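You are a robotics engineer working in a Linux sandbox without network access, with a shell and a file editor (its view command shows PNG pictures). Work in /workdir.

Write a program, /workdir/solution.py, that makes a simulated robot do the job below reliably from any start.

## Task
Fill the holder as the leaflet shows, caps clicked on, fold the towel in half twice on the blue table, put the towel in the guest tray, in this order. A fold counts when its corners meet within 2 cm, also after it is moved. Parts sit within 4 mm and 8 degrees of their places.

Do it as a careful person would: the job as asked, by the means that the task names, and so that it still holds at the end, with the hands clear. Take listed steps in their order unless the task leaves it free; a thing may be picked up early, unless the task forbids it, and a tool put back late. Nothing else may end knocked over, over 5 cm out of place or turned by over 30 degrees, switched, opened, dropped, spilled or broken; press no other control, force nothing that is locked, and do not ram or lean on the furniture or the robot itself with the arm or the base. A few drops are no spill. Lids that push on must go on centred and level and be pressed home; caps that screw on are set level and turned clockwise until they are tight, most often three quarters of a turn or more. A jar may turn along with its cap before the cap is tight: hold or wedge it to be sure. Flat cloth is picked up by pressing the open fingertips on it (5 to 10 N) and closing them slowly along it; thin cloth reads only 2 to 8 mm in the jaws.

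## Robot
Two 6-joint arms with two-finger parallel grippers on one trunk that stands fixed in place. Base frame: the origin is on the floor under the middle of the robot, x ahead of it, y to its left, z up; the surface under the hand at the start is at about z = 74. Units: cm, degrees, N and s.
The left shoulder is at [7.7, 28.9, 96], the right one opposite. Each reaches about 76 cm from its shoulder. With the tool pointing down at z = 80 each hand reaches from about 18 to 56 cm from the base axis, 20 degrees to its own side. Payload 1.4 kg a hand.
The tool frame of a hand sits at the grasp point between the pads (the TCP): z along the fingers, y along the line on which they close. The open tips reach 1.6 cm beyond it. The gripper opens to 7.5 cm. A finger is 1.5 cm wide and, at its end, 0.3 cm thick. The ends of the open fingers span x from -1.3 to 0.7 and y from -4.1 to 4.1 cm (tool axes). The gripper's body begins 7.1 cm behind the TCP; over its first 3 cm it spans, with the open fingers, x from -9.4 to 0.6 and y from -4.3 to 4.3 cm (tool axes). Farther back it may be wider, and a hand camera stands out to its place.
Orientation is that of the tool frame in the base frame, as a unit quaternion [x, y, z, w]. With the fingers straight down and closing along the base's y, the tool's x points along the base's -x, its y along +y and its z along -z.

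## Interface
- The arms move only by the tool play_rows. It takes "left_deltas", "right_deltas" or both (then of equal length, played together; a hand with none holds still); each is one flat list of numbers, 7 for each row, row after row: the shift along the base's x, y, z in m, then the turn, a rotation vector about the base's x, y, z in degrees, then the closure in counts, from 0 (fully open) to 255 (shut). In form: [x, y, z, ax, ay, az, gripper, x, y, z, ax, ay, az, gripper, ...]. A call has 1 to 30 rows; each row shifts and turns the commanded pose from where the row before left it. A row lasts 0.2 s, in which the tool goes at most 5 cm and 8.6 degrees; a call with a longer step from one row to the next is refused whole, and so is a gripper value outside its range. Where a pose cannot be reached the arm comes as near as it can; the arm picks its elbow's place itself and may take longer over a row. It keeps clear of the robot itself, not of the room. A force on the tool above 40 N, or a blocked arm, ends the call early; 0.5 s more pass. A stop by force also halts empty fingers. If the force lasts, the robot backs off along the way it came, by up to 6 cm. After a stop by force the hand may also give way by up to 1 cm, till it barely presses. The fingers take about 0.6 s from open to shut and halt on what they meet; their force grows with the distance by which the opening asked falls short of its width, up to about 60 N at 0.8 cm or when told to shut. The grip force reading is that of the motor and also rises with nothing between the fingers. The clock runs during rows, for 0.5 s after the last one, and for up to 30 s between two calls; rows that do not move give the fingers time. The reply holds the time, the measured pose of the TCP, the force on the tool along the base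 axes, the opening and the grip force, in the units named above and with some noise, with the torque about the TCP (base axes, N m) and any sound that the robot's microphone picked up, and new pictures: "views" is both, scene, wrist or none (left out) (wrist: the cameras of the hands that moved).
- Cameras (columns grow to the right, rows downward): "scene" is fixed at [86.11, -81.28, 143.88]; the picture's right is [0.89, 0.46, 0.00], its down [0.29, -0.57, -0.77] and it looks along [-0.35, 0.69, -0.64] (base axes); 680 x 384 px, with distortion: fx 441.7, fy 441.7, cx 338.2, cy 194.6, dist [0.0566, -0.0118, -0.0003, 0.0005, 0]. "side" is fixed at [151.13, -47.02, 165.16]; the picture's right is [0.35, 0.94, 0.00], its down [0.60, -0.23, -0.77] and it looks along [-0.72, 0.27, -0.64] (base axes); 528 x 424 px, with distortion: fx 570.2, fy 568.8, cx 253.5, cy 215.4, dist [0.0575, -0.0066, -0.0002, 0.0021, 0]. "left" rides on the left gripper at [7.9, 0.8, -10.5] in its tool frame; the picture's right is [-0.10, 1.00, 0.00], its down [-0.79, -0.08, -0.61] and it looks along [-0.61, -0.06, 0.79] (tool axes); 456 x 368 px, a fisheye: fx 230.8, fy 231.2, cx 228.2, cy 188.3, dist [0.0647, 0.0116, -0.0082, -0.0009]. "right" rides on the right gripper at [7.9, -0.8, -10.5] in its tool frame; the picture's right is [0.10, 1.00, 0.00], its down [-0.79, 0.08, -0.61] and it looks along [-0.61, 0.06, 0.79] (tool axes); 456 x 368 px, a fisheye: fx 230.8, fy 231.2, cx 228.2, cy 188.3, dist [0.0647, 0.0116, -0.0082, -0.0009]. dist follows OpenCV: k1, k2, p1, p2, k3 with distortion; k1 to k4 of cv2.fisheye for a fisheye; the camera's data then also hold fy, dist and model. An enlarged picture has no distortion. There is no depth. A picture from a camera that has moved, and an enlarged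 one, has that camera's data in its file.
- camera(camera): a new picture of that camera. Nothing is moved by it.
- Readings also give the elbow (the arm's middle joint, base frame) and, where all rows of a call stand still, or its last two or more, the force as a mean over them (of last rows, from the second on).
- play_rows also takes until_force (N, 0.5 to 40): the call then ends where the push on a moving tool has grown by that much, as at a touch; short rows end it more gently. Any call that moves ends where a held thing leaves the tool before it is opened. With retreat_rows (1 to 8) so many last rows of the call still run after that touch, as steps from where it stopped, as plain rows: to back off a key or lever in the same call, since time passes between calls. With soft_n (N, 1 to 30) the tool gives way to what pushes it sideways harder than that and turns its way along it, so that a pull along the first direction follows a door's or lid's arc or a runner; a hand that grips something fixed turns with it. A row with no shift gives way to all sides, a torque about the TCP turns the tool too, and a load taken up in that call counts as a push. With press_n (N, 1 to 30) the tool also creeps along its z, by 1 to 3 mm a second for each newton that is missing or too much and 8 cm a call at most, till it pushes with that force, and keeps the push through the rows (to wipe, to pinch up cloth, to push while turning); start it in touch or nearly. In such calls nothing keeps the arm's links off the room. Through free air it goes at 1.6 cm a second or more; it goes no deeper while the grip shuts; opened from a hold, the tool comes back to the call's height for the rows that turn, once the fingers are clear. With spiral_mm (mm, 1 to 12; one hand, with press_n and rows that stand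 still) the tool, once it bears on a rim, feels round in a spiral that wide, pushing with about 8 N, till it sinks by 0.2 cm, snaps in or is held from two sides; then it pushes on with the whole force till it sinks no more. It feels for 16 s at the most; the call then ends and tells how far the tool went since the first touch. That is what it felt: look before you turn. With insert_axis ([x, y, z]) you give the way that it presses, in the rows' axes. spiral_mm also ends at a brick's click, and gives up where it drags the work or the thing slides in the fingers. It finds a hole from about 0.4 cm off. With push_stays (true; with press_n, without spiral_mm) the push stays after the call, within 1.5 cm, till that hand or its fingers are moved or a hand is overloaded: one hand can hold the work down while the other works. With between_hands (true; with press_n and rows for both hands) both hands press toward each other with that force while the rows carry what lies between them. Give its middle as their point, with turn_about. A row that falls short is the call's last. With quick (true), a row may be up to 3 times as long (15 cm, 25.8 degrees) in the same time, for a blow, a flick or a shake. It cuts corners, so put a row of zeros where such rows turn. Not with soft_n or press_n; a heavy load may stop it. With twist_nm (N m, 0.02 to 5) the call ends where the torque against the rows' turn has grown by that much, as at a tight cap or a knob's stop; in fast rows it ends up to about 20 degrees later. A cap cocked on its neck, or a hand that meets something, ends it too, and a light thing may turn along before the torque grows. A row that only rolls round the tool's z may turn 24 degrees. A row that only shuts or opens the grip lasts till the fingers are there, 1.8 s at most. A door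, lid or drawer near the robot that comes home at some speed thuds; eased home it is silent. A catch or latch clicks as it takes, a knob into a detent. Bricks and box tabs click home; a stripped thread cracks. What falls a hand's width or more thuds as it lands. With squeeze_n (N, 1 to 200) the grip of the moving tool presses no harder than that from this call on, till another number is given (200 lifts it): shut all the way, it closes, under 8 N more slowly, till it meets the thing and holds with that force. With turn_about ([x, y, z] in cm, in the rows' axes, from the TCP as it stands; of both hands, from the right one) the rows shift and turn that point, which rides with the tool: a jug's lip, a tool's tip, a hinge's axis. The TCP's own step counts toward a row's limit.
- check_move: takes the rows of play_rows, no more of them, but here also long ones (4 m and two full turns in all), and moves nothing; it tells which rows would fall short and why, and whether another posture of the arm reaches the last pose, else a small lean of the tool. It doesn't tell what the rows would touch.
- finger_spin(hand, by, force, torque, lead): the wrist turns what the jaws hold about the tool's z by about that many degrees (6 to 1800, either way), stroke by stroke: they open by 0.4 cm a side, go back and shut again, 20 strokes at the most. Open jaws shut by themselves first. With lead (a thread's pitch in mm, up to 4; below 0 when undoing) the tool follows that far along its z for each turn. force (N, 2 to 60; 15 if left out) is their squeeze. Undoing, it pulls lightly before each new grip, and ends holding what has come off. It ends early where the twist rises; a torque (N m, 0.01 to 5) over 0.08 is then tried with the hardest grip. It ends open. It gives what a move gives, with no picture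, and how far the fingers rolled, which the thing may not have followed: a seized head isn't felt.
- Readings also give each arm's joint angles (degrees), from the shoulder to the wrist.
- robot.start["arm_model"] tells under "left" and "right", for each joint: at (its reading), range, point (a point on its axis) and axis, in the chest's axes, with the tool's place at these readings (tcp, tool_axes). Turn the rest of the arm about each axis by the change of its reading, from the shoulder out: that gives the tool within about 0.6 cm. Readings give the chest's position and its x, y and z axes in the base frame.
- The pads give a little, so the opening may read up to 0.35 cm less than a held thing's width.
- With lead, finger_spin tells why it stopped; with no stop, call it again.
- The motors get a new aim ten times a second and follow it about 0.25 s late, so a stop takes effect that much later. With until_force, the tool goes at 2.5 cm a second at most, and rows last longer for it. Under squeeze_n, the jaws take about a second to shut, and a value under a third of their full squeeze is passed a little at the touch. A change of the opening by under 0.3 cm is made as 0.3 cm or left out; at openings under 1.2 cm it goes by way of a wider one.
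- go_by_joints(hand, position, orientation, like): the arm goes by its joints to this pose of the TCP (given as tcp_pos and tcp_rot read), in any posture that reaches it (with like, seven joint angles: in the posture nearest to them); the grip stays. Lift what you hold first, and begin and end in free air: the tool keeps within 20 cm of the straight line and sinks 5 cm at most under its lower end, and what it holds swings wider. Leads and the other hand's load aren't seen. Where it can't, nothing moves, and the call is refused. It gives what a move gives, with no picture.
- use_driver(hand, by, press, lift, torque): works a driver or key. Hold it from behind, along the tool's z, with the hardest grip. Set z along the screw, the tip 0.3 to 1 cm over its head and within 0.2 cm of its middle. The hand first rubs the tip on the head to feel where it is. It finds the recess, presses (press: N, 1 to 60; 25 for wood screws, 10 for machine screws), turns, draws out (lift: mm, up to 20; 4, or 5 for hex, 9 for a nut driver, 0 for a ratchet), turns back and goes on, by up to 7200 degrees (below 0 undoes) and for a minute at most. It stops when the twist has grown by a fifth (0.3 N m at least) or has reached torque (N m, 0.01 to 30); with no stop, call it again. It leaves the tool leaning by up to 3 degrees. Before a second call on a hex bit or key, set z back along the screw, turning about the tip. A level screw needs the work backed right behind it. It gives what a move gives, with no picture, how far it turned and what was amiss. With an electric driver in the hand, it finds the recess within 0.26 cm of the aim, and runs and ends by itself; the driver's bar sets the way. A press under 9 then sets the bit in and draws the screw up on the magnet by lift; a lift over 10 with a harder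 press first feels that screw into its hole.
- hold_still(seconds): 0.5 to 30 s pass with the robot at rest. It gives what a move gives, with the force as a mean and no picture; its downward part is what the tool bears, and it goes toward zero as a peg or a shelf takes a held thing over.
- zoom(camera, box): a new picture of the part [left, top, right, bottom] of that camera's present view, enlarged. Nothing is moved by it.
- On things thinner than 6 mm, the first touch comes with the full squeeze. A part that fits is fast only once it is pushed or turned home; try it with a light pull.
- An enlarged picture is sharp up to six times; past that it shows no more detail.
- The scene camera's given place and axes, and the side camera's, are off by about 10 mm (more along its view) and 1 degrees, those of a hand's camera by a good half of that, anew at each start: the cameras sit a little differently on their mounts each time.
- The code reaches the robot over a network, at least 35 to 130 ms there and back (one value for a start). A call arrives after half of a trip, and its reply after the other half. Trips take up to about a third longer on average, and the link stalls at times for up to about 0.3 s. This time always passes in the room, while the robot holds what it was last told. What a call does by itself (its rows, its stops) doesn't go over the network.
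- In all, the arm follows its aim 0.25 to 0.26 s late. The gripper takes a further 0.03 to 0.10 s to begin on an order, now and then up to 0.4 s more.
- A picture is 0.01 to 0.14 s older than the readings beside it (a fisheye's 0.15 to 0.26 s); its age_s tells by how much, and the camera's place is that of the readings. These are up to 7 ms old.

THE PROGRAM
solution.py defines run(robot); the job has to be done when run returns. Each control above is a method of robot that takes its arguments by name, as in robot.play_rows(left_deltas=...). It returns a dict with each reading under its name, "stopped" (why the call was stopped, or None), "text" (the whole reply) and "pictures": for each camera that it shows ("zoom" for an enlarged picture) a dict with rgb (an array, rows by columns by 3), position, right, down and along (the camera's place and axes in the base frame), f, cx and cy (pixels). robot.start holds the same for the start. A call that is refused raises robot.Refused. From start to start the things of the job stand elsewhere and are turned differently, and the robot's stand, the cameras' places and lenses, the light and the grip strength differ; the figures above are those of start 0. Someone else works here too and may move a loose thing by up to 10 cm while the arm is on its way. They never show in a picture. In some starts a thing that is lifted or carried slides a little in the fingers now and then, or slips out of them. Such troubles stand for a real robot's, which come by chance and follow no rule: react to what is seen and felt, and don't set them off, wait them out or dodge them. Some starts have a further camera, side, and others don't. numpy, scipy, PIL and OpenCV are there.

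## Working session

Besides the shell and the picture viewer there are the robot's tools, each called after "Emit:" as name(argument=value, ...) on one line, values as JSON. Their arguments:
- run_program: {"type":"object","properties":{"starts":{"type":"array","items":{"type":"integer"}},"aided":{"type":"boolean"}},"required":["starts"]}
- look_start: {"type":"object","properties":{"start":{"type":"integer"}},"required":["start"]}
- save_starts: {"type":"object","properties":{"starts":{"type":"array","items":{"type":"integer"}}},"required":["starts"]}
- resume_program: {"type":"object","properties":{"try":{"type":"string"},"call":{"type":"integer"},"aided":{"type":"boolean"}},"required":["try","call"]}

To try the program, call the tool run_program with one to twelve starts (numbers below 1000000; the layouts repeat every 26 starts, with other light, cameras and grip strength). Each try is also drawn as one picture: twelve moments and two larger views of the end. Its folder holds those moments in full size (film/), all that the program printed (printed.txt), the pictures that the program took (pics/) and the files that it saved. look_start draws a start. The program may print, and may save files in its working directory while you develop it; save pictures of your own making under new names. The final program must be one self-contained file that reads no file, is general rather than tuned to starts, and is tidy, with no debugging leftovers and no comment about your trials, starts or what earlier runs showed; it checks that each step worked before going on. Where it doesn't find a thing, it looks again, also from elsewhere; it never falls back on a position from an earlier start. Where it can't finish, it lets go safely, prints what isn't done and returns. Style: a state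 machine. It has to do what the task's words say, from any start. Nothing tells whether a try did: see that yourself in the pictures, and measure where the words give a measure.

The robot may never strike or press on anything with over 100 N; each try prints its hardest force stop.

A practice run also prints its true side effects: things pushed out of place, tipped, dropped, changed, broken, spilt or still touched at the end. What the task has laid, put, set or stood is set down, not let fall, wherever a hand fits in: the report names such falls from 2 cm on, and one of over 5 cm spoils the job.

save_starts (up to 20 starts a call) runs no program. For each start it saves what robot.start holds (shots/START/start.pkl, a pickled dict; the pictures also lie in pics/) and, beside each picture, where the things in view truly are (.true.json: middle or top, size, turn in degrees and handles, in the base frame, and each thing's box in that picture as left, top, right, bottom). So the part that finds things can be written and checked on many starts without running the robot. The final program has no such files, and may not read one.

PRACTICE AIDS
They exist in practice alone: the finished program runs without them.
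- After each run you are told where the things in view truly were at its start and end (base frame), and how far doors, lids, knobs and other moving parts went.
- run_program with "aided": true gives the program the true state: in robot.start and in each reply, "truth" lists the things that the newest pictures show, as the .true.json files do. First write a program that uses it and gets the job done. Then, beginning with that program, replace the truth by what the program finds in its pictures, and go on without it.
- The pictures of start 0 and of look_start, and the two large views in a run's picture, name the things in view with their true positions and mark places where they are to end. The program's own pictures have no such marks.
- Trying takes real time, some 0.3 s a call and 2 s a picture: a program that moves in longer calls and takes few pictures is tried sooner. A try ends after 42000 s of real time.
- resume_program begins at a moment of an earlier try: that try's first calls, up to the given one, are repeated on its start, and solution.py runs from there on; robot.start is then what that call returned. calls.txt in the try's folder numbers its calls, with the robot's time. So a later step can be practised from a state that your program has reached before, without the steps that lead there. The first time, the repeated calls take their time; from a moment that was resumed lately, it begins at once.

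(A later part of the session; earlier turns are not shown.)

Emit:
run_program(starts=[0,1,2,3,4,5,6,7,8,9,10,11], aided=true)

```text
start 0: the program ran to its end; ended at 273 s after 201 calls; force stops 0; side effects: none; picture: runs/016_start0/film.png
truly, at the start (base frame, cm): mini shampoo bottle middle [22.2, 4.5, 77.6], turned -44.0 degrees; mini hair oil bottle middle [37.7, 16.0, 77.6], turned 0.0 degrees; mini body wash bottle middle [39.8, 27.1, 77.6], turned 13.0 degrees; mini lotion bottle middle [32.6, -6.4, 77.6], turned -63.0 degrees; talc shaker middle [45.0, 12.4, 77.3], turned -27.0 degrees; bottle cap middle [21.5, 10.8, 74.8], turned -145.0 degrees; bottle cap middle [32.0, 6.0, 74.8], turned -31.0 degrees; bottle cap middle [32.2, 20.5, 74.8], turned -26.0 degrees; bottle cap middle [46.5, 3.4, 74.8], turned 89.0 degrees; towel middle [53.1, -16.4, 76.1], its own corners [[44.6, -13.7, 74.3], [55.3, -21.4, 74.3], [56.1, -24.1, 77.1], [46.2, -5.3, 74.3]], 24% lying open; blue table top [64.3, 4.9, 74.0], turned -45.0 degrees; tray top [75.0, -30.8, 74.5], turned -31.0 degrees; bottle holder middle [63.3, 3.9, 75.2], turned -45.0 degrees
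truly, at the end (base frame, cm): mini shampoo bottle middle [19.3, -0.3, 75.5], turned -18.0 degrees; mini hair oil bottle middle [59.2, 7.9, 78.4], turned 2.0 degrees; mini body wash bottle middle [63.3, 3.9, 78.4], turned -7.0 degrees; mini lotion bottle middle [67.3, 0.0, 78.4], turned -18.0 degrees; talc shaker middle [71.2, -4.1, 78.1], turned -68.0 degrees; bottle cap middle [21.5, 10.8, 74.8], turned -145.0 degrees; bottle cap middle [32.0, 6.0, 74.8], turned -31.0 degrees; bottle cap middle [32.2, 20.5, 74.8], turned -26.0 degrees; bottle cap middle [46.5, 3.4, 74.8], turned 89.0 degrees; towel middle [53.1, -16.4, 76.1], its own corners [[44.6, -13.7, 74.3], [55.3, -21.4, 74.3], [56.1, -24.1, 77.1], [46.2, -5.3, 74.3]], 24% lying open; blue table top [64.3, 4.9, 74.0], turned -45.0 degrees; tray top [75.0, -30.8, 74.5], turned -31.0 degrees
['the left arm stopped: stopped in row 6 (left hand): the held thing left the tool; the commanded pose is now the measured one'] ['talc', 'lotion', 'body wash', 'hair oil']

start 1: the program ran to its end; ended at 62 s after 50 calls; force stops 0; side effects: gs talc is still touched; picture: runs/016_start1/film.png
truly, at the start (base frame, cm): mini shampoo bottle middle [39.1, 24.1, 77.6], turned 162.0 degrees; mini hair oil bottle middle [45.8, 20.2, 77.6], turned -49.0 degrees; mini body wash bottle middle [63.1, 29.2, 77.6], turned 98.0 degrees; mini lotion bottle middle [47.6, 12.4, 77.6], turned -126.0 degrees; talc shaker middle [62.0, 17.7, 77.3], turned 94.0 degrees; bottle cap middle [56.7, 24.6, 74.8], turned -175.0 degrees; bottle cap middle [47.8, 29.5, 74.8], turned -65.0 degrees; bottle cap middle [49.9, 39.3, 74.8], turned -116.0 degrees; bottle cap middle [41.1, 12.0, 74.8], turned -56.0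 degrees; towel middle [38.3, -8.0, 76.2], its own corners [[33.3, 1.0, 74.3], [35.7, -12.7, 74.3], [36.0, -19.7, 76.2], [40.3, 4.4, 74.3]], 25% lying open; blue table top [59.0, -2.0, 74.0], turned -90.0 degrees; tray top [43.5, -34.5, 74.5], turned -79.0 degrees; bottle holder middle [57.5, -2.0, 75.2], turned -90.0 degrees; guest tray middle [43.5, -34.5, 75.4], turned -79.0 degrees
truly, at the end (base frame, cm): mini shampoo bottle middle [39.1, 24.1, 77.6], turned 162.0 degrees; mini hair oil bottle middle [45.8, 20.2, 77.6], turned -49.0 degrees; mini body wash bottle middle [63.1, 29.2, 77.6], turned 98.0 degrees; mini lotion bottle middle [47.6, 12.4, 77.6], turned -126.0 degrees; talc shaker middle [57.1, -12.8, 86.6], turned 81.0 degrees; bottle cap middle [56.7, 24.6, 74.8], turned -175.0 degrees; bottle cap middle [47.8, 29.5, 74.8], turned -65.0 degrees; bottle cap middle [49.9, 39.3, 74.8], turned -116.0 degrees; bottle cap middle [41.1, 12.0, 74.8], turned -56.0 degrees; towel middle [38.3, -8.0, 76.2], its own corners [[33.3, 1.0, 74.3], [35.7, -12.7, 74.3], [36.0, -19.7, 76.2], [40.3, 4.4, 74.3]], 25% lying open; blue table top [59.0, -2.0, 74.0], turned -90.0 degrees; tray top [43.5, -34.5, 74.5], turned -79.0 degrees; bottle holder middle [57.5, -2.0, 75.2], turned -90.0 degrees; leaflet middle [81.0, -0.1, 87.3], turned -83.0 degrees; guest tray middle [43.5, -34.5, 75.4], turned -79.0 degrees
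['the left arm cannot reach that pose', 'the left arm cannot reach that pose', 'the left arm cannot reach that pose', 'the left arm cannot reach that pose', 'the left arm cannot reach that pose', 'the left arm cannot reach that pose'] []

start 2: the program ran to its end; ended at 58 s after 45 calls; force stops 0; side effects: gs talc is still touched; picture: runs/016_start2/film.png
truly, at the start (base frame, cm): mini shampoo bottle middle [41.1, 31.4, 77.6], turned 142.0 degrees; mini hair oil bottle middle [34.6, 44.3, 77.6], turned 103.0 degrees; mini body wash bottle middle [54.0, 56.1, 77.6], turned 42.0 degrees; mini lotion bottle middle [27.9, 45.7, 77.6], turned -70.0 degrees; talc shaker middle [40.2, 38.6, 77.3], turned 101.0 degrees; bottle cap middle [54.5, 44.8, 74.8], turned 1.0 degrees; bottle cap middle [65.0, 42.8, 74.8], turned 104.0 degrees; bottle cap middle [53.5, 38.2, 74.8], turned 4.0 degrees; bottle cap middle [47.5, 35.4, 74.8], turned 57.0 degrees; towel middle [43.0, 13.5, 76.1], its own corners [[44.4, 22.6, 74.3], [38.2, 10.8, 74.3], [36.0, 10.0, 77.1], [52.5, 21.3, 74.4]], 23% lying open; blue table top [59.0, 18.0, 74.0], turned -90.0 degrees; tray top [45.3, -10.5, 74.5], turned -93.0 degrees; guest tray middle [45.3, -10.5, 75.4], turned -93.0 degrees; bottle holder middle [57.5, 18.0, 75.2], turned -90.0 degrees
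truly, at the end (base frame, cm): mini shampoo bottle middle [41.1, 31.4, 77.6], turned 142.0 degrees; mini hair oil bottle middle [34.6, 44.3, 77.6], turned 103.0 degrees; mini body wash bottle middle [54.0, 56.1, 77.6], turned 42.0 degrees; mini lotion bottle middle [27.9, 45.7, 77.6], turned -70.0 degrees; talc shaker middle [56.7, 7.3, 88.3], turned 77.0 degrees; bottle cap middle [54.5, 44.8, 74.8], turned 1.0 degrees; bottle cap middle [65.0, 42.8, 74.8], turned 104.0 degrees; bottle cap middle [53.5, 38.2, 74.8], turned 4.0 degrees; bottle cap middle [47.5, 35.4, 74.8], turned 57.0 degrees; towel middle [43.0, 13.5, 76.1], its own corners [[44.4, 22.6, 74.3], [38.2, 10.8, 74.3], [36.0, 10.0, 77.1], [52.5, 21.3, 74.4]], 23% lying open; blue table top [59.0, 18.0, 74.0], turned -90.0 degrees; tray top [45.3, -10.5, 74.5], turned -93.0 degrees; bottle holder middle [57.5, 18.0, 75.2], turned -90.0 degrees; leaflet middle [77.7, 9.0, 87.3], turned -106.0 degrees; guest tray middle [45.3, -10.5, 75.4], turned -93.0 degrees
['the left arm cannot reach that pose', 'the left arm cannot reach that pose', 'the left arm cannot reach that pose', 'the left arm cannot reach that pose', 'the left arm cannot reach that pose', 'the left arm cannot reach that pose'] []

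start 3: the program ran to its end; ended at 108 s after 70 calls; force stops 0; side effects: gs bottle3 is still touched; picture: runs/016_start3/film.png
truly, at the start (base frame, cm): mini shampoo bottle middle [51.7, 18.0, 77.6], turned 176.0 degrees; mini hair oil bottle middle [76.4, 18.5, 77.6], turned 27.0 degrees; mini body wash bottle middle [32.2, 11.8, 77.6], turned 161.0 degrees; mini lotion bottle middle [62.8, 14.0, 77.6], turned -108.0 degrees; talc shaker middle [52.3, 7.5, 77.3], turned 70.0 degrees; bottle cap middle [45.7, 26.6, 74.8], turned -64.0 degrees; bottle cap middle [54.1, 23.5, 74.8], turned 90.0 degrees; bottle cap middle [52.6, 38.9, 74.8], turned -158.0 degrees; bottle cap middle [46.7, 10.9, 74.8], turned 67.0 degrees; towel middle [46.9, -14.5, 76.3], its own corners [[43.2, -5.2, 74.3], [43.0, -18.4, 74.3], [44.2, -27.9, 74.3], [49.9, -3.6, 74.3]], 26% lying open; blue table top [64.0, -7.0, 74.0], turned -90.0 degrees; tray top [48.2, -42.3, 74.5], turned -119.0 degrees; bottle holder middle [62.5, -7.0, 75.2], turned -90.0 degrees; guest tray middle [48.2, -42.3, 75.4], turned -119.0 degrees
truly, at the end (base frame, cm): mini shampoo bottle middle [51.7, 18.0, 77.6], turned 176.0 degrees; mini hair oil bottle middle [76.4, 18.5, 77.6], turned 27.0 degrees; mini body wash bottle middle [32.2, 11.8, 77.6], turned 161.0 degrees; mini lotion bottle middle [62.4, -12.1, 90.1], turned -144.0 degrees; talc shaker middle [62.4, -18.2, 78.1], turned 43.0 degrees; bottle cap middle [45.7, 26.6, 74.8], turned -64.0 degrees; bottle cap middle [54.1, 23.5, 74.8], turned 90.0 degrees; bottle cap middle [52.6, 38.9, 74.8], turned -158.0 degrees; bottle cap middle [46.7, 10.9, 74.8], turned 67.0 degrees; towel middle [46.9, -14.5, 76.3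], its own corners [[43.2, -5.2, 74.3], [43.0, -18.4, 74.3], [44.2, -27.9, 74.3], [49.9, -3.6, 74.3]], 26% lying open; blue table top [64.0, -7.0, 74.0], turned -90.0 degrees; tray top [48.2, -42.3, 74.5], turned -119.0 degrees; bottle holder middle [62.5, -7.0, 75.2], turned -90.0 degrees; leaflet middle [78.0, -17.1, 87.3], turned -87.0 degrees; guest tray middle [48.2, -42.3, 75.4], turned -119.0 degrees
['the left arm cannot reach that pose', 'the left arm cannot reach that pose', 'the left arm cannot reach that pose', 'the left arm cannot reach that pose', 'the left arm cannot reach that pose', 'the left arm cannot reach that pose'] ['talc']

start 4: the program ran to its end; ended at 301 s after 249 calls; force stops 1, the hardest at 46 N; side effects: gs cap1 is still touched; picture: runs/016_start4/film.png
truly, at the start (base frame, cm): mini shampoo bottle middle [34.3, 53.0, 77.6], turned -91.0 degrees; mini hair oil bottle middle [24.2, 27.5, 77.6], turned 127.0 degrees; mini body wash bottle middle [24.8, 61.6, 77.6], turned 143.0 degrees; mini lotion bottle middle [17.9, 60.2, 77.6], turned -6.0 degrees; talc shaker middle [36.6, 66.9, 77.3], turned 11.0 degrees; bottle cap middle [5.5, 45.2, 74.8], turned -90.0 degrees; bottle cap middle [24.7, 36.7, 74.8], turned 48.0 degrees; bottle cap middle [31.8, 47.9, 74.8], turned -61.0 degrees; bottle cap middle [23.6, 46.9, 74.8], turned -168.0 degrees; towel middle [40.3, 22.2, 76.1], its own corners [[35.9, 29.8, 74.3], [38.6, 17.0, 74.3], [37.1, 15.2, 76.9], [43.8, 34.2, 74.3]], 24% lying open; blue table top [50.2, 40.3, 74.0], turned -45.0 degrees; tray top [65.7, 8.3, 74.5], turned -51.0 degrees; bottle holder middle [49.1, 39.2, 75.2], turned -45.0 degrees
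truly, at the end (base frame, cm): mini shampoo bottle middle [41.8, 46.0, 78.4], turned -106.0 degrees; mini hair oil bottle middle [45.4, 41.8, 78.4], turned 89.0 degrees; mini body wash bottle middle [48.9, 37.4, 78.4], turned 46.0 degrees; mini lotion bottle middle [59.0, 36.9, 75.6], turned 47.0 degrees; talc shaker middle [55.9, 28.7, 78.1], turned -43.0 degrees; bottle cap middle [5.5, 45.2, 74.8], turned -90.0 degrees; bottle cap middle [54.7, 32.8, 80.7], turned -40.0 degrees; bottle cap middle [31.2, 49.3, 75.3], turned 52.0 degrees; bottle cap middle [23.1, 46.5, 75.2], turned -107.0 degrees; towel middle [40.3, 22.2, 76.1], its own corners [[35.9, 29.8, 74.3], [38.6, 17.0, 74.3], [37.1, 15.2, 76.9], [43.8, 34.2, 74.3]], 24% lying open; blue table top [50.2, 40.3, 74.0], turned -45.0 degrees; tray top [65.7, 8.3, 74.5], turned -51.0 degrees; bottle holder middle [48.9, 37.3, 75.2], turned -51.0 degrees; leaflet middle [68.2, 43.8, 87.3], turned -42.0 degrees; guest tray middle [65.7, 8.3, 75.4], turned -51.0 degrees
['the left arm stopped: stopped in row 6 (left hand): the force on the tool passed its limit at 46 N (the readings are from after the stop); the commanded pose is now the measured one', 'the cap has been moved', 'the fingers closed to 4.81 cm on the cap', 'the cap does not snap onto the lotion', 'the cap does not snap onto the lotion', 'the cap does not snap onto the lotion'] ['talc', 'lotion', 'body wash', 'shampoo', 'hair oil']

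start 5: the program ran to its end; ended at 84 s after 60 calls; force stops 0; side effects: gs talc is still touched; picture: runs/016_start5/film.png
truly, at the start (base frame, cm): mini shampoo bottle middle [62.9, 23.8, 77.6], turned -33.0 degrees; mini hair oil bottle middle [49.2, -2.2, 77.6], turned -1.0 degrees; mini body wash bottle middle [61.0, 8.9, 77.6], turned 176.0 degrees; mini lotion bottle middle [37.8, 15.1, 77.6], turned 175.0 degrees; talc shaker middle [49.3, 23.8, 77.3], turned -138.0 degrees; bottle cap middle [42.3, 2.0, 74.8], turned -66.0 degrees; bottle cap middle [57.3, 14.8, 74.8], turned -147.0 degrees; bottle cap middle [29.3, -1.4, 74.8], turned 117.0 degrees; bottle cap middle [42.4, 20.4, 74.8], turned -88.0 degrees; towel middle [39.8, -16.1, 76.1], its own corners [[42.7, -7.1, 74.3], [34.6, -17.9, 74.3], [32.4, -18.2, 76.8], [50.1, -9.1, 74.5]], 24% lying open; blue table top [59.0, -12.0, 74.0], turned -90.0 degrees; tray top [48.1, -41.3, 74.5], turned -102.0 degrees; bottle holder middle [57.5, -12.0, 75.2], turned -90.0 degrees; guest tray middle [48.1, -41.3, 75.4], turned -102.0 degrees
truly, at the end (base frame, cm): mini shampoo bottle middle [62.9, 23.8, 77.6], turned -33.0 degrees; mini hair oil bottle middle [49.2, -2.2, 77.6], turned -1.0 degrees; mini body wash bottle middle [61.0, 8.9, 77.6], turned 176.0 degrees; mini lotion bottle middle [37.8, 15.1, 77.6], turned 175.0 degrees; talc shaker middle [60.5, -22.3, 86.6], turned 162.0 degrees; bottle cap middle [42.3, 2.0, 74.8], turned -66.0 degrees; bottle cap middle [57.3, 14.8, 74.8], turned -147.0 degrees; bottle cap middle [29.3, -1.4, 74.8], turned 117.0 degrees; bottle cap middle [42.4, 20.4, 74.8], turned -88.0 degrees; towel middle [39.8, -16.1, 76.1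], its own corners [[42.7, -7.1, 74.3], [34.6, -17.9, 74.3], [32.4, -18.2, 76.8], [50.1, -9.1, 74.5]], 24% lying open; blue table top [59.0, -12.0, 74.0], turned -90.0 degrees; tray top [48.1, -41.3, 74.5], turned -102.0 degrees; bottle holder middle [57.5, -12.0, 75.2], turned -90.0 degrees; leaflet middle [79.7, -5.6, 87.3], turned -99.0 degrees; guest tray middle [48.1, -41.3, 75.4], turned -102.0 degrees
['the right arm cannot reach that pose', 'the right arm cannot reach that pose', 'the right arm cannot reach that pose', 'the right arm cannot reach that pose', 'the right arm cannot reach that pose', 'the right arm cannot reach that pose'] []

start 6: the program ran to its end; ended at 66 s after 43 calls; force stops 0; side effects: gs talc is still touched; picture: runs/016_start6/film.png
truly, at the start (base frame, cm): mini shampoo bottle middle [47.7, 12.6, 77.6], turned 77.0 degrees; mini hair oil bottle middle [50.3, -3.4, 77.6], turned 110.0 degrees; mini body wash bottle middle [56.1, 30.5, 77.6], turned 128.0 degrees; mini lotion bottle middle [55.2, 11.6, 77.6], turned -19.0 degrees; talc shaker middle [28.8, 6.5, 77.3], turned 2.0 degrees; bottle cap middle [58.2, 5.9, 74.8], turned -74.0 degrees; bottle cap middle [32.8, -2.3, 74.8], turned -29.0 degrees; bottle cap middle [36.0, 9.8, 74.8], turned -11.0 degrees; bottle cap middle [42.2, 20.2, 74.8], turned 7.0 degrees; towel middle [44.4, -16.5, 76.4], its own corners [[41.8, -7.2, 74.3], [39.3, -19.4, 74.3], [37.8, -23.8, 77.9], [48.5, -4.7, 74.3]], 24% lying open; blue table top [59.0, -12.0, 74.0], turned -90.0 degrees; tray top [49.1, -52.2, 74.5], turned -106.0 degrees; bottle holder middle [57.5, -12.0, 75.2], turned -90.0 degrees
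truly, at the end (base frame, cm): mini shampoo bottle middle [47.7, 12.6, 77.6], turned 77.0 degrees; mini hair oil bottle middle [50.3, -3.4, 77.6], turned 110.0 degrees; mini body wash bottle middle [56.1, 30.5, 77.6], turned 128.0 degrees; mini lotion bottle middle [55.2, 11.6, 77.6], turned -19.0 degrees; talc shaker middle [57.4, -23.1, 87.8], turned -49.0 degrees; bottle cap middle [58.2, 5.9, 74.8], turned -74.0 degrees; bottle cap middle [32.8, -2.3, 74.8], turned -29.0 degrees; bottle cap middle [36.0, 9.8, 74.8], turned -11.0 degrees; bottle cap middle [42.2, 20.2, 74.8], turned 7.0 degrees; towel middle [44.4, -16.5, 76.4], its own corners [[41.8, -7.2, 74.3], [39.3, -19.4, 74.3], [37.8, -23.8, 77.9], [48.5, -4.7, 74.3]], 24% lying open; blue table top [59.0, -12.0, 74.0], turned -90.0 degrees; tray top [49.1, -52.2, 74.5], turned -106.0 degrees; bottle holder middle [57.5, -12.0, 75.2], turned -90.0 degrees; leaflet middle [78.5, -5.0, 87.3], turned -81.0 degrees; guest tray middle [49.1, -52.2, 75.4], turned -106.0 degrees
['the right arm cannot reach that pose', 'the right arm cannot reach that pose', 'the right arm cannot reach that pose', 'the right arm cannot reach that pose', 'the right arm cannot reach that pose', 'the right arm cannot reach that pose'] []

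start 7: the program ran to its end; ended at 56 s after 39 calls; force stops 0; side effects: gs talc is still touched; picture: runs/016_start7/film.png
truly, at the start (base frame, cm): mini shampoo bottle middle [40.4, 33.3, 77.6], turned 161.0 degrees; mini hair oil bottle middle [38.5, 55.8, 77.6], turned 54.0 degrees; mini body wash bottle middle [30.6, 24.4, 77.6], turned 17.0 degrees; mini lotion bottle middle [43.6, 42.8, 77.6], turned -162.0 degrees; talc shaker middle [31.8, 41.4, 77.3], turned -5.0 degrees; bottle cap middle [35.8, 22.4, 74.8], turned -46.0 degrees; bottle cap middle [21.2, 40.0, 74.8], turned -19.0 degrees; bottle cap middle [43.9, 27.1, 74.8], turned 70.0 degrees; bottle cap middle [25.4, 28.1, 74.8], turned -24.0 degrees; towel middle [52.0, 6.1, 76.2], its own corners [[44.9, 13.0, 74.3], [50.3, 0.8, 74.3], [52.0, -3.6, 76.5], [50.2, 18.1, 74.3]], 24% lying open; blue table top [64.3, 26.2, 74.0], turned -45.0 degrees; tray top [75.7, -10.7, 74.5], turned -36.0 degrees; bottle holder middle [63.3, 25.1, 75.2], turned -45.0 degrees; leaflet middle [69.5, 44.5, 87.3], turned -45.0 degrees
truly, at the end (base frame, cm): mini shampoo bottle middle [40.4, 33.3, 77.6], turned 161.0 degrees; mini hair oil bottle middle [38.5, 55.8, 77.6], turned 54.0 degrees; mini body wash bottle middle [30.6, 24.4, 77.6], turned 17.0 degrees; mini lotion bottle middle [43.6, 42.8, 77.6], turned -162.0 degrees; talc shaker middle [71.3, 17.7, 87.3], turned -71.0 degrees; bottle cap middle [35.8, 22.4, 74.8], turned -46.0 degrees; bottle cap middle [21.2, 40.0, 74.8], turned -19.0 degrees; bottle cap middle [43.9, 27.1, 74.8], turned 70.0 degrees; bottle cap middle [25.4, 28.1, 74.8], turned -24.0 degrees; towel middle [52.0, 6.1, 76.2], its own corners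 [[44.9, 13.0, 74.3], [50.3, 0.8, 74.3], [52.0, -3.6, 76.5], [50.2, 18.1, 74.3]], 24% lying open; blue table top [64.3, 26.2, 74.0], turned -45.0 degrees; tray top [75.7, -10.7, 74.5], turned -36.0 degrees; bottle holder middle [63.3, 25.1, 75.2], turned -45.0 degrees; leaflet middle [69.5, 44.5, 87.3], turned -45.0 degrees; guest tray middle [75.7, -10.7, 75.4], turned -36.0 degrees
['the left arm cannot reach that pose', 'the left arm cannot reach that pose', 'the left arm cannot reach that pose', 'the left arm cannot reach that pose', 'the left arm cannot reach that pose', 'the left arm cannot reach that pose'] []

start 8: the program ran to its end; ended at 92 s after 68 calls; force stops 0; side effects: gs bottle3 is still touched; picture: runs/016_start8/film.png
truly, at the start (base frame, cm): mini shampoo bottle middle [69.6, 21.6, 77.6], turned -65.0 degrees; mini hair oil bottle middle [47.2, 11.8, 77.6], turned -151.0 degrees; mini body wash bottle middle [44.0, 19.3, 77.6], turned 171.0 degrees; mini lotion bottle middle [50.2, 25.9, 77.6], turned -160.0 degrees; talc shaker middle [56.4, 20.4, 77.3], turned 166.0 degrees; bottle cap middle [64.5, 2.7, 74.8], turned 32.0 degrees; bottle cap middle [60.3, 9.2, 74.8], turned -127.0 degrees; bottle cap middle [55.0, 0.1, 74.8], turned 70.0 degrees; bottle cap middle [70.8, 1.9, 74.8], turned 51.0 degrees; towel middle [35.0, -3.3, 76.1], its own corners [[41.0, 4.4, 74.3], [29.8, -2.9, 74.3], [21.8, -8.8, 74.6], [47.0, 1.3, 74.3]], 26% lying open; blue table top [54.4, -14.9, 74.0], turned -135.0 degrees; tray top [23.7, -28.8, 74.5], turned -148.0 degrees; guest tray middle [23.7, -28.8, 75.4], turned -148.0 degrees; bottle holder middle [53.4, -13.8, 75.2], turned -135.0 degrees
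truly, at the end (base frame, cm): mini shampoo bottle middle [69.6, 21.6, 77.6], turned -65.0 degrees; mini hair oil bottle middle [47.2, 11.8, 77.6], turned -151.0 degrees; mini body wash bottle middle [44.0, 19.3, 77.6], turned 171.0 degrees; mini lotion bottle middle [48.9, -16.9, 89.2], turned 158.0 degrees; talc shaker middle [45.5, -21.8, 78.1], turned 124.0 degrees; bottle cap middle [64.5, 2.7, 74.8], turned 32.0 degrees; bottle cap middle [60.3, 9.2, 74.8], turned -127.0 degrees; bottle cap middle [55.0, 0.1, 74.8], turned 70.0 degrees; bottle cap middle [70.8, 1.9, 74.8], turned 51.0 degrees; towel middle [35.0, -3.3, 76.1], its own corners [[41.0, 4.4, 74.3], [29.8, -2.9, 74.3], [21.8, -8.8, 74.6], [47.0, 1.3, 74.3]], 26% lying open; blue table top [54.4, -14.9, 74.0], turned -135.0 degrees; tray top [23.7, -28.8, 74.5], turned -148.0 degrees; bottle holder middle [53.4, -13.8, 75.2], turned -135.0 degrees; leaflet middle [73.1, -24.3, 87.3], turned -133.0 degrees; guest tray middle [23.7, -28.8, 75.4], turned -148.0 degrees
['the left arm cannot reach that pose', 'the left arm cannot reach that pose', 'the left arm cannot reach that pose', 'the left arm cannot reach that pose', 'the left arm cannot reach that pose', 'the left arm cannot reach that pose'] ['talc']

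start 9: the program ran to its end; ended at 227 s after 201 calls; force stops 0; side effects: gs cap1 is still touched; picture: runs/016_start9/film.png
truly, at the start (base frame, cm): mini shampoo bottle middle [52.2, 16.8, 77.6], turned 161.0 degrees; mini hair oil bottle middle [68.2, 28.1, 77.6], turned -171.0 degrees; mini body wash bottle middle [55.9, 23.9, 77.6], turned -159.0 degrees; mini lotion bottle middle [36.8, 41.5, 77.6], turned -45.0 degrees; talc shaker middle [66.5, 39.8, 77.3], turned 69.0 degrees; bottle cap middle [40.2, 27.5, 74.8], turned 140.0 degrees; bottle cap middle [46.8, 25.1, 74.8], turned 162.0 degrees; bottle cap middle [35.2, 32.8, 74.8], turned -22.0 degrees; bottle cap middle [50.5, 37.2, 74.8], turned -179.0 degrees; towel middle [44.9, -0.2, 76.2], its own corners [[40.5, 7.6, 74.3], [42.4, -5.3, 74.3], [42.3, -8.3, 78.3], [47.5, 12.1, 74.4]], 23% lying open; blue table top [64.0, 3.0, 74.0], turned -90.0 degrees; tray top [49.3, -31.7, 74.5], turned -68.0 degrees; guest tray middle [49.3, -31.7, 75.4], turned -68.0 degrees; bottle holder middle [62.5, 3.0, 75.2], turned -90.0 degrees
truly, at the end (base frame, cm): mini shampoo bottle middle [62.4, 14.3, 78.4], turned 131.0 degrees; mini hair oil bottle middle [62.6, 8.6, 78.4], turned 126.0 degrees; mini body wash bottle middle [62.4, 3.1, 78.4], turned -163.0 degrees; mini lotion bottle middle [60.8, -1.1, 78.1], turned -121.0 degrees; talc shaker middle [62.6, -8.2, 78.1], turned 26.0 degrees; bottle cap middle [40.2, 27.5, 74.8], turned 140.0 degrees; bottle cap middle [63.7, -3.6, 83.6], turned 138.0 degrees; bottle cap middle [35.2, 32.8, 74.8], turned -22.0 degrees; bottle cap middle [50.5, 37.2, 74.8], turned -179.0 degrees; towel middle [44.9, -0.2, 76.2],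 its own corners [[40.5, 7.6, 74.3], [42.4, -5.3, 74.3], [42.3, -8.3, 78.3], [47.5, 12.1, 74.4]], 23% lying open; blue table top [64.0, 3.0, 74.0], turned -90.0 degrees; tray top [49.3, -31.7, 74.5], turned -68.0 degrees; bottle holder middle [62.5, 3.0, 75.2], turned -90.0 degrees; leaflet middle [79.6, -7.7, 87.3], turned -95.0 degrees; guest tray middle [49.3, -31.7, 75.4], turned -68.0 degrees
['the left arm cannot reach that pose', 'the left arm cannot reach that pose', 'the left arm cannot reach that pose', 'the left arm cannot reach that pose', 'the left arm cannot reach that pose', 'the cap does not snap onto the lotion'] ['talc', 'lotion', 'body wash', 'hair oil', 'shampoo']

start 10: the program ran to its end; ended at 165 s after 121 calls; force stops 0; side effects: gs bottle1 is still touched; picture: runs/016_start10/film.png
truly, at the start (base frame, cm): mini shampoo bottle middle [45.1, 30.0, 77.6], turned 141.0 degrees; mini hair oil bottle middle [50.9, 25.2, 77.6], turned -102.0 degrees; mini body wash bottle middle [31.4, 12.1, 77.6], turned -39.0 degrees; mini lotion bottle middle [30.9, 5.8, 77.6], turned 87.0 degrees; talc shaker middle [38.8, 17.5, 77.3], turned 5.0 degrees; bottle cap middle [46.8, 38.3, 74.8], turned 135.0 degrees; bottle cap middle [45.4, 21.2, 74.8], turned 160.0 degrees; bottle cap middle [54.0, 31.1, 74.8], turned 13.0 degrees; bottle cap middle [26.1, 20.1, 74.8], turned 174.0 degrees; towel middle [45.5, -6.1, 76.2], its own corners [[44.8, 3.4, 74.3], [41.6, -10.1, 74.3], [39.7, -9.8, 77.0], [52.7, 3.5, 74.3]], 22% lying open; blue table top [59.0, -2.0, 74.0], turned -90.0 degrees; tray top [50.7, -39.1, 74.5], turned -67.0 degrees; bottle holder middle [57.5, -2.0, 75.2], turned -90.0 degrees; guest tray middle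 [50.7, -39.1, 75.4], turned -67.0 degrees; leaflet middle [73.8, 1.8, 87.3], turned -84.0 degrees
truly, at the end (base frame, cm): mini shampoo bottle middle [45.1, 30.0, 77.6], turned 141.0 degrees; mini hair oil bottle middle [56.6, 4.3, 88.0], turned -154.0 degrees; mini body wash bottle middle [57.6, -2.1, 78.4], turned -50.0 degrees; mini lotion bottle middle [57.4, -7.5, 78.4], turned 26.0 degrees; talc shaker middle [57.5, -13.2, 78.1], turned -31.0 degrees; bottle cap middle [46.8, 38.3, 74.8], turned 135.0 degrees; bottle cap middle [45.4, 21.2, 74.8], turned 160.0 degrees; bottle cap middle [54.0, 31.1, 74.8], turned 13.0 degrees; bottle cap middle [26.1, 20.1, 74.8], turned 174.0 degrees; towel middle [45.5, -6.1, 76.2], its own corners [[44.8, 3.4, 74.3], [41.6, -10.1, 74.3], [39.7, -9.8, 77.0], [52.7, 3.5, 74.3]], 22% lying open; blue table top [59.0, -2.0, 74.0], turned -90.0 degrees; tray top [50.7, -39.1, 74.5], turned -67.0 degrees; bottle holder middle [57.5, -2.0, 75.2], turned -90.0 degrees; leaflet middle [73.8, 1.8, 87.3], turned -84.0 degrees; guest tray middle [50.7, -39.1, 75.4], turned -67.0 degrees
['the left arm cannot reach that pose', 'the left arm cannot reach that pose', 'the left arm cannot reach that pose', 'the left arm cannot reach that pose', 'the left arm cannot reach that pose', 'the left arm cannot reach that pose'] ['talc', 'lotion', 'body wash']

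start 11: the program ran to its end; ended at 345 s after 299 calls; force stops 0; side effects: gs bottle1 is still touched; picture: runs/016_start11/film.png
truly, at the start (base frame, cm): mini shampoo bottle middle [47.9, 29.6, 77.6], turned 35.0 degrees; mini hair oil bottle middle [30.9, 48.5, 77.6], turned -173.0 degrees; mini body wash bottle middle [33.0, 16.1, 77.6], turned -88.0 degrees; mini lotion bottle middle [41.9, 19.9, 77.6], turned -124.0 degrees; talc shaker middle [26.8, 23.8, 77.3], turned 107.0 degrees; bottle cap middle [20.0, 22.1, 74.8], turned 82.0 degrees; bottle cap middle [34.2, 7.4, 74.8], turned 52.0 degrees; bottle cap middle [36.5, 33.7, 74.8], turned -138.0 degrees; bottle cap middle [22.1, 8.8, 74.8], turned -66.0 degrees; towel middle [50.9, -0.7, 76.3], its own corners [[44.9, 6.8, 74.3], [49.6, -5.6, 74.3], [50.2, -9.4, 78.6], [51.9, 12.0, 74.5]], 24% lying open; blue table top [60.8, 15.6, 74.0], turned -45.0 degrees; tray top [74.5, -20.1, 74.5], turned -36.0 degrees; bottle holder middle [59.8, 14.5, 75.2], turned -45.0 degrees
truly, at the end (base frame, cm): mini shampoo bottle middle [47.9, 29.6, 77.6], turned 35.0 degrees; mini hair oil bottle middle [55.7, 19.1, 87.9], turned 124.0 degrees; mini body wash bottle middle [61.2, 13.7, 78.2], turned -102.0 degrees; mini lotion bottle middle [63.9, 10.1, 78.6], turned -128.0 degrees; talc shaker middle [67.8, 6.5, 78.1], turned 163.0 degrees; bottle cap middle [20.0, 22.1, 74.8], turned 82.0 degrees; bottle cap middle [34.2, 7.4, 74.8], turned 52.0 degrees; bottle cap middle [36.5, 33.7, 74.8], turned -138.0 degrees; bottle cap middle [22.1, 8.8, 74.8], turned -66.0 degrees; towel middle [50.9, -0.7, 76.3], its own corners [[44.9, 6.8, 74.3], [49.6, -5.6, 74.3], [50.2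, -9.4, 78.6], [51.9, 12.0, 74.5]], 24% lying open; blue table top [60.8, 15.6, 74.0], turned -45.0 degrees; tray top [74.5, -20.1, 74.5], turned -36.0 degrees; bottle holder middle [59.7, 14.5, 75.2], turned -45.0 degrees; leaflet middle [78.9, 24.6, 87.3], turned -44.0 degrees
['the body wash does not go into its place', 'the body wash does not go into its place', 'the body wash does not go into its place', 'the left arm cannot reach that pose', 'the left arm cannot reach that pose', 'the left arm cannot reach that pose'] ['talc', 'lotion', 'body wash']
```

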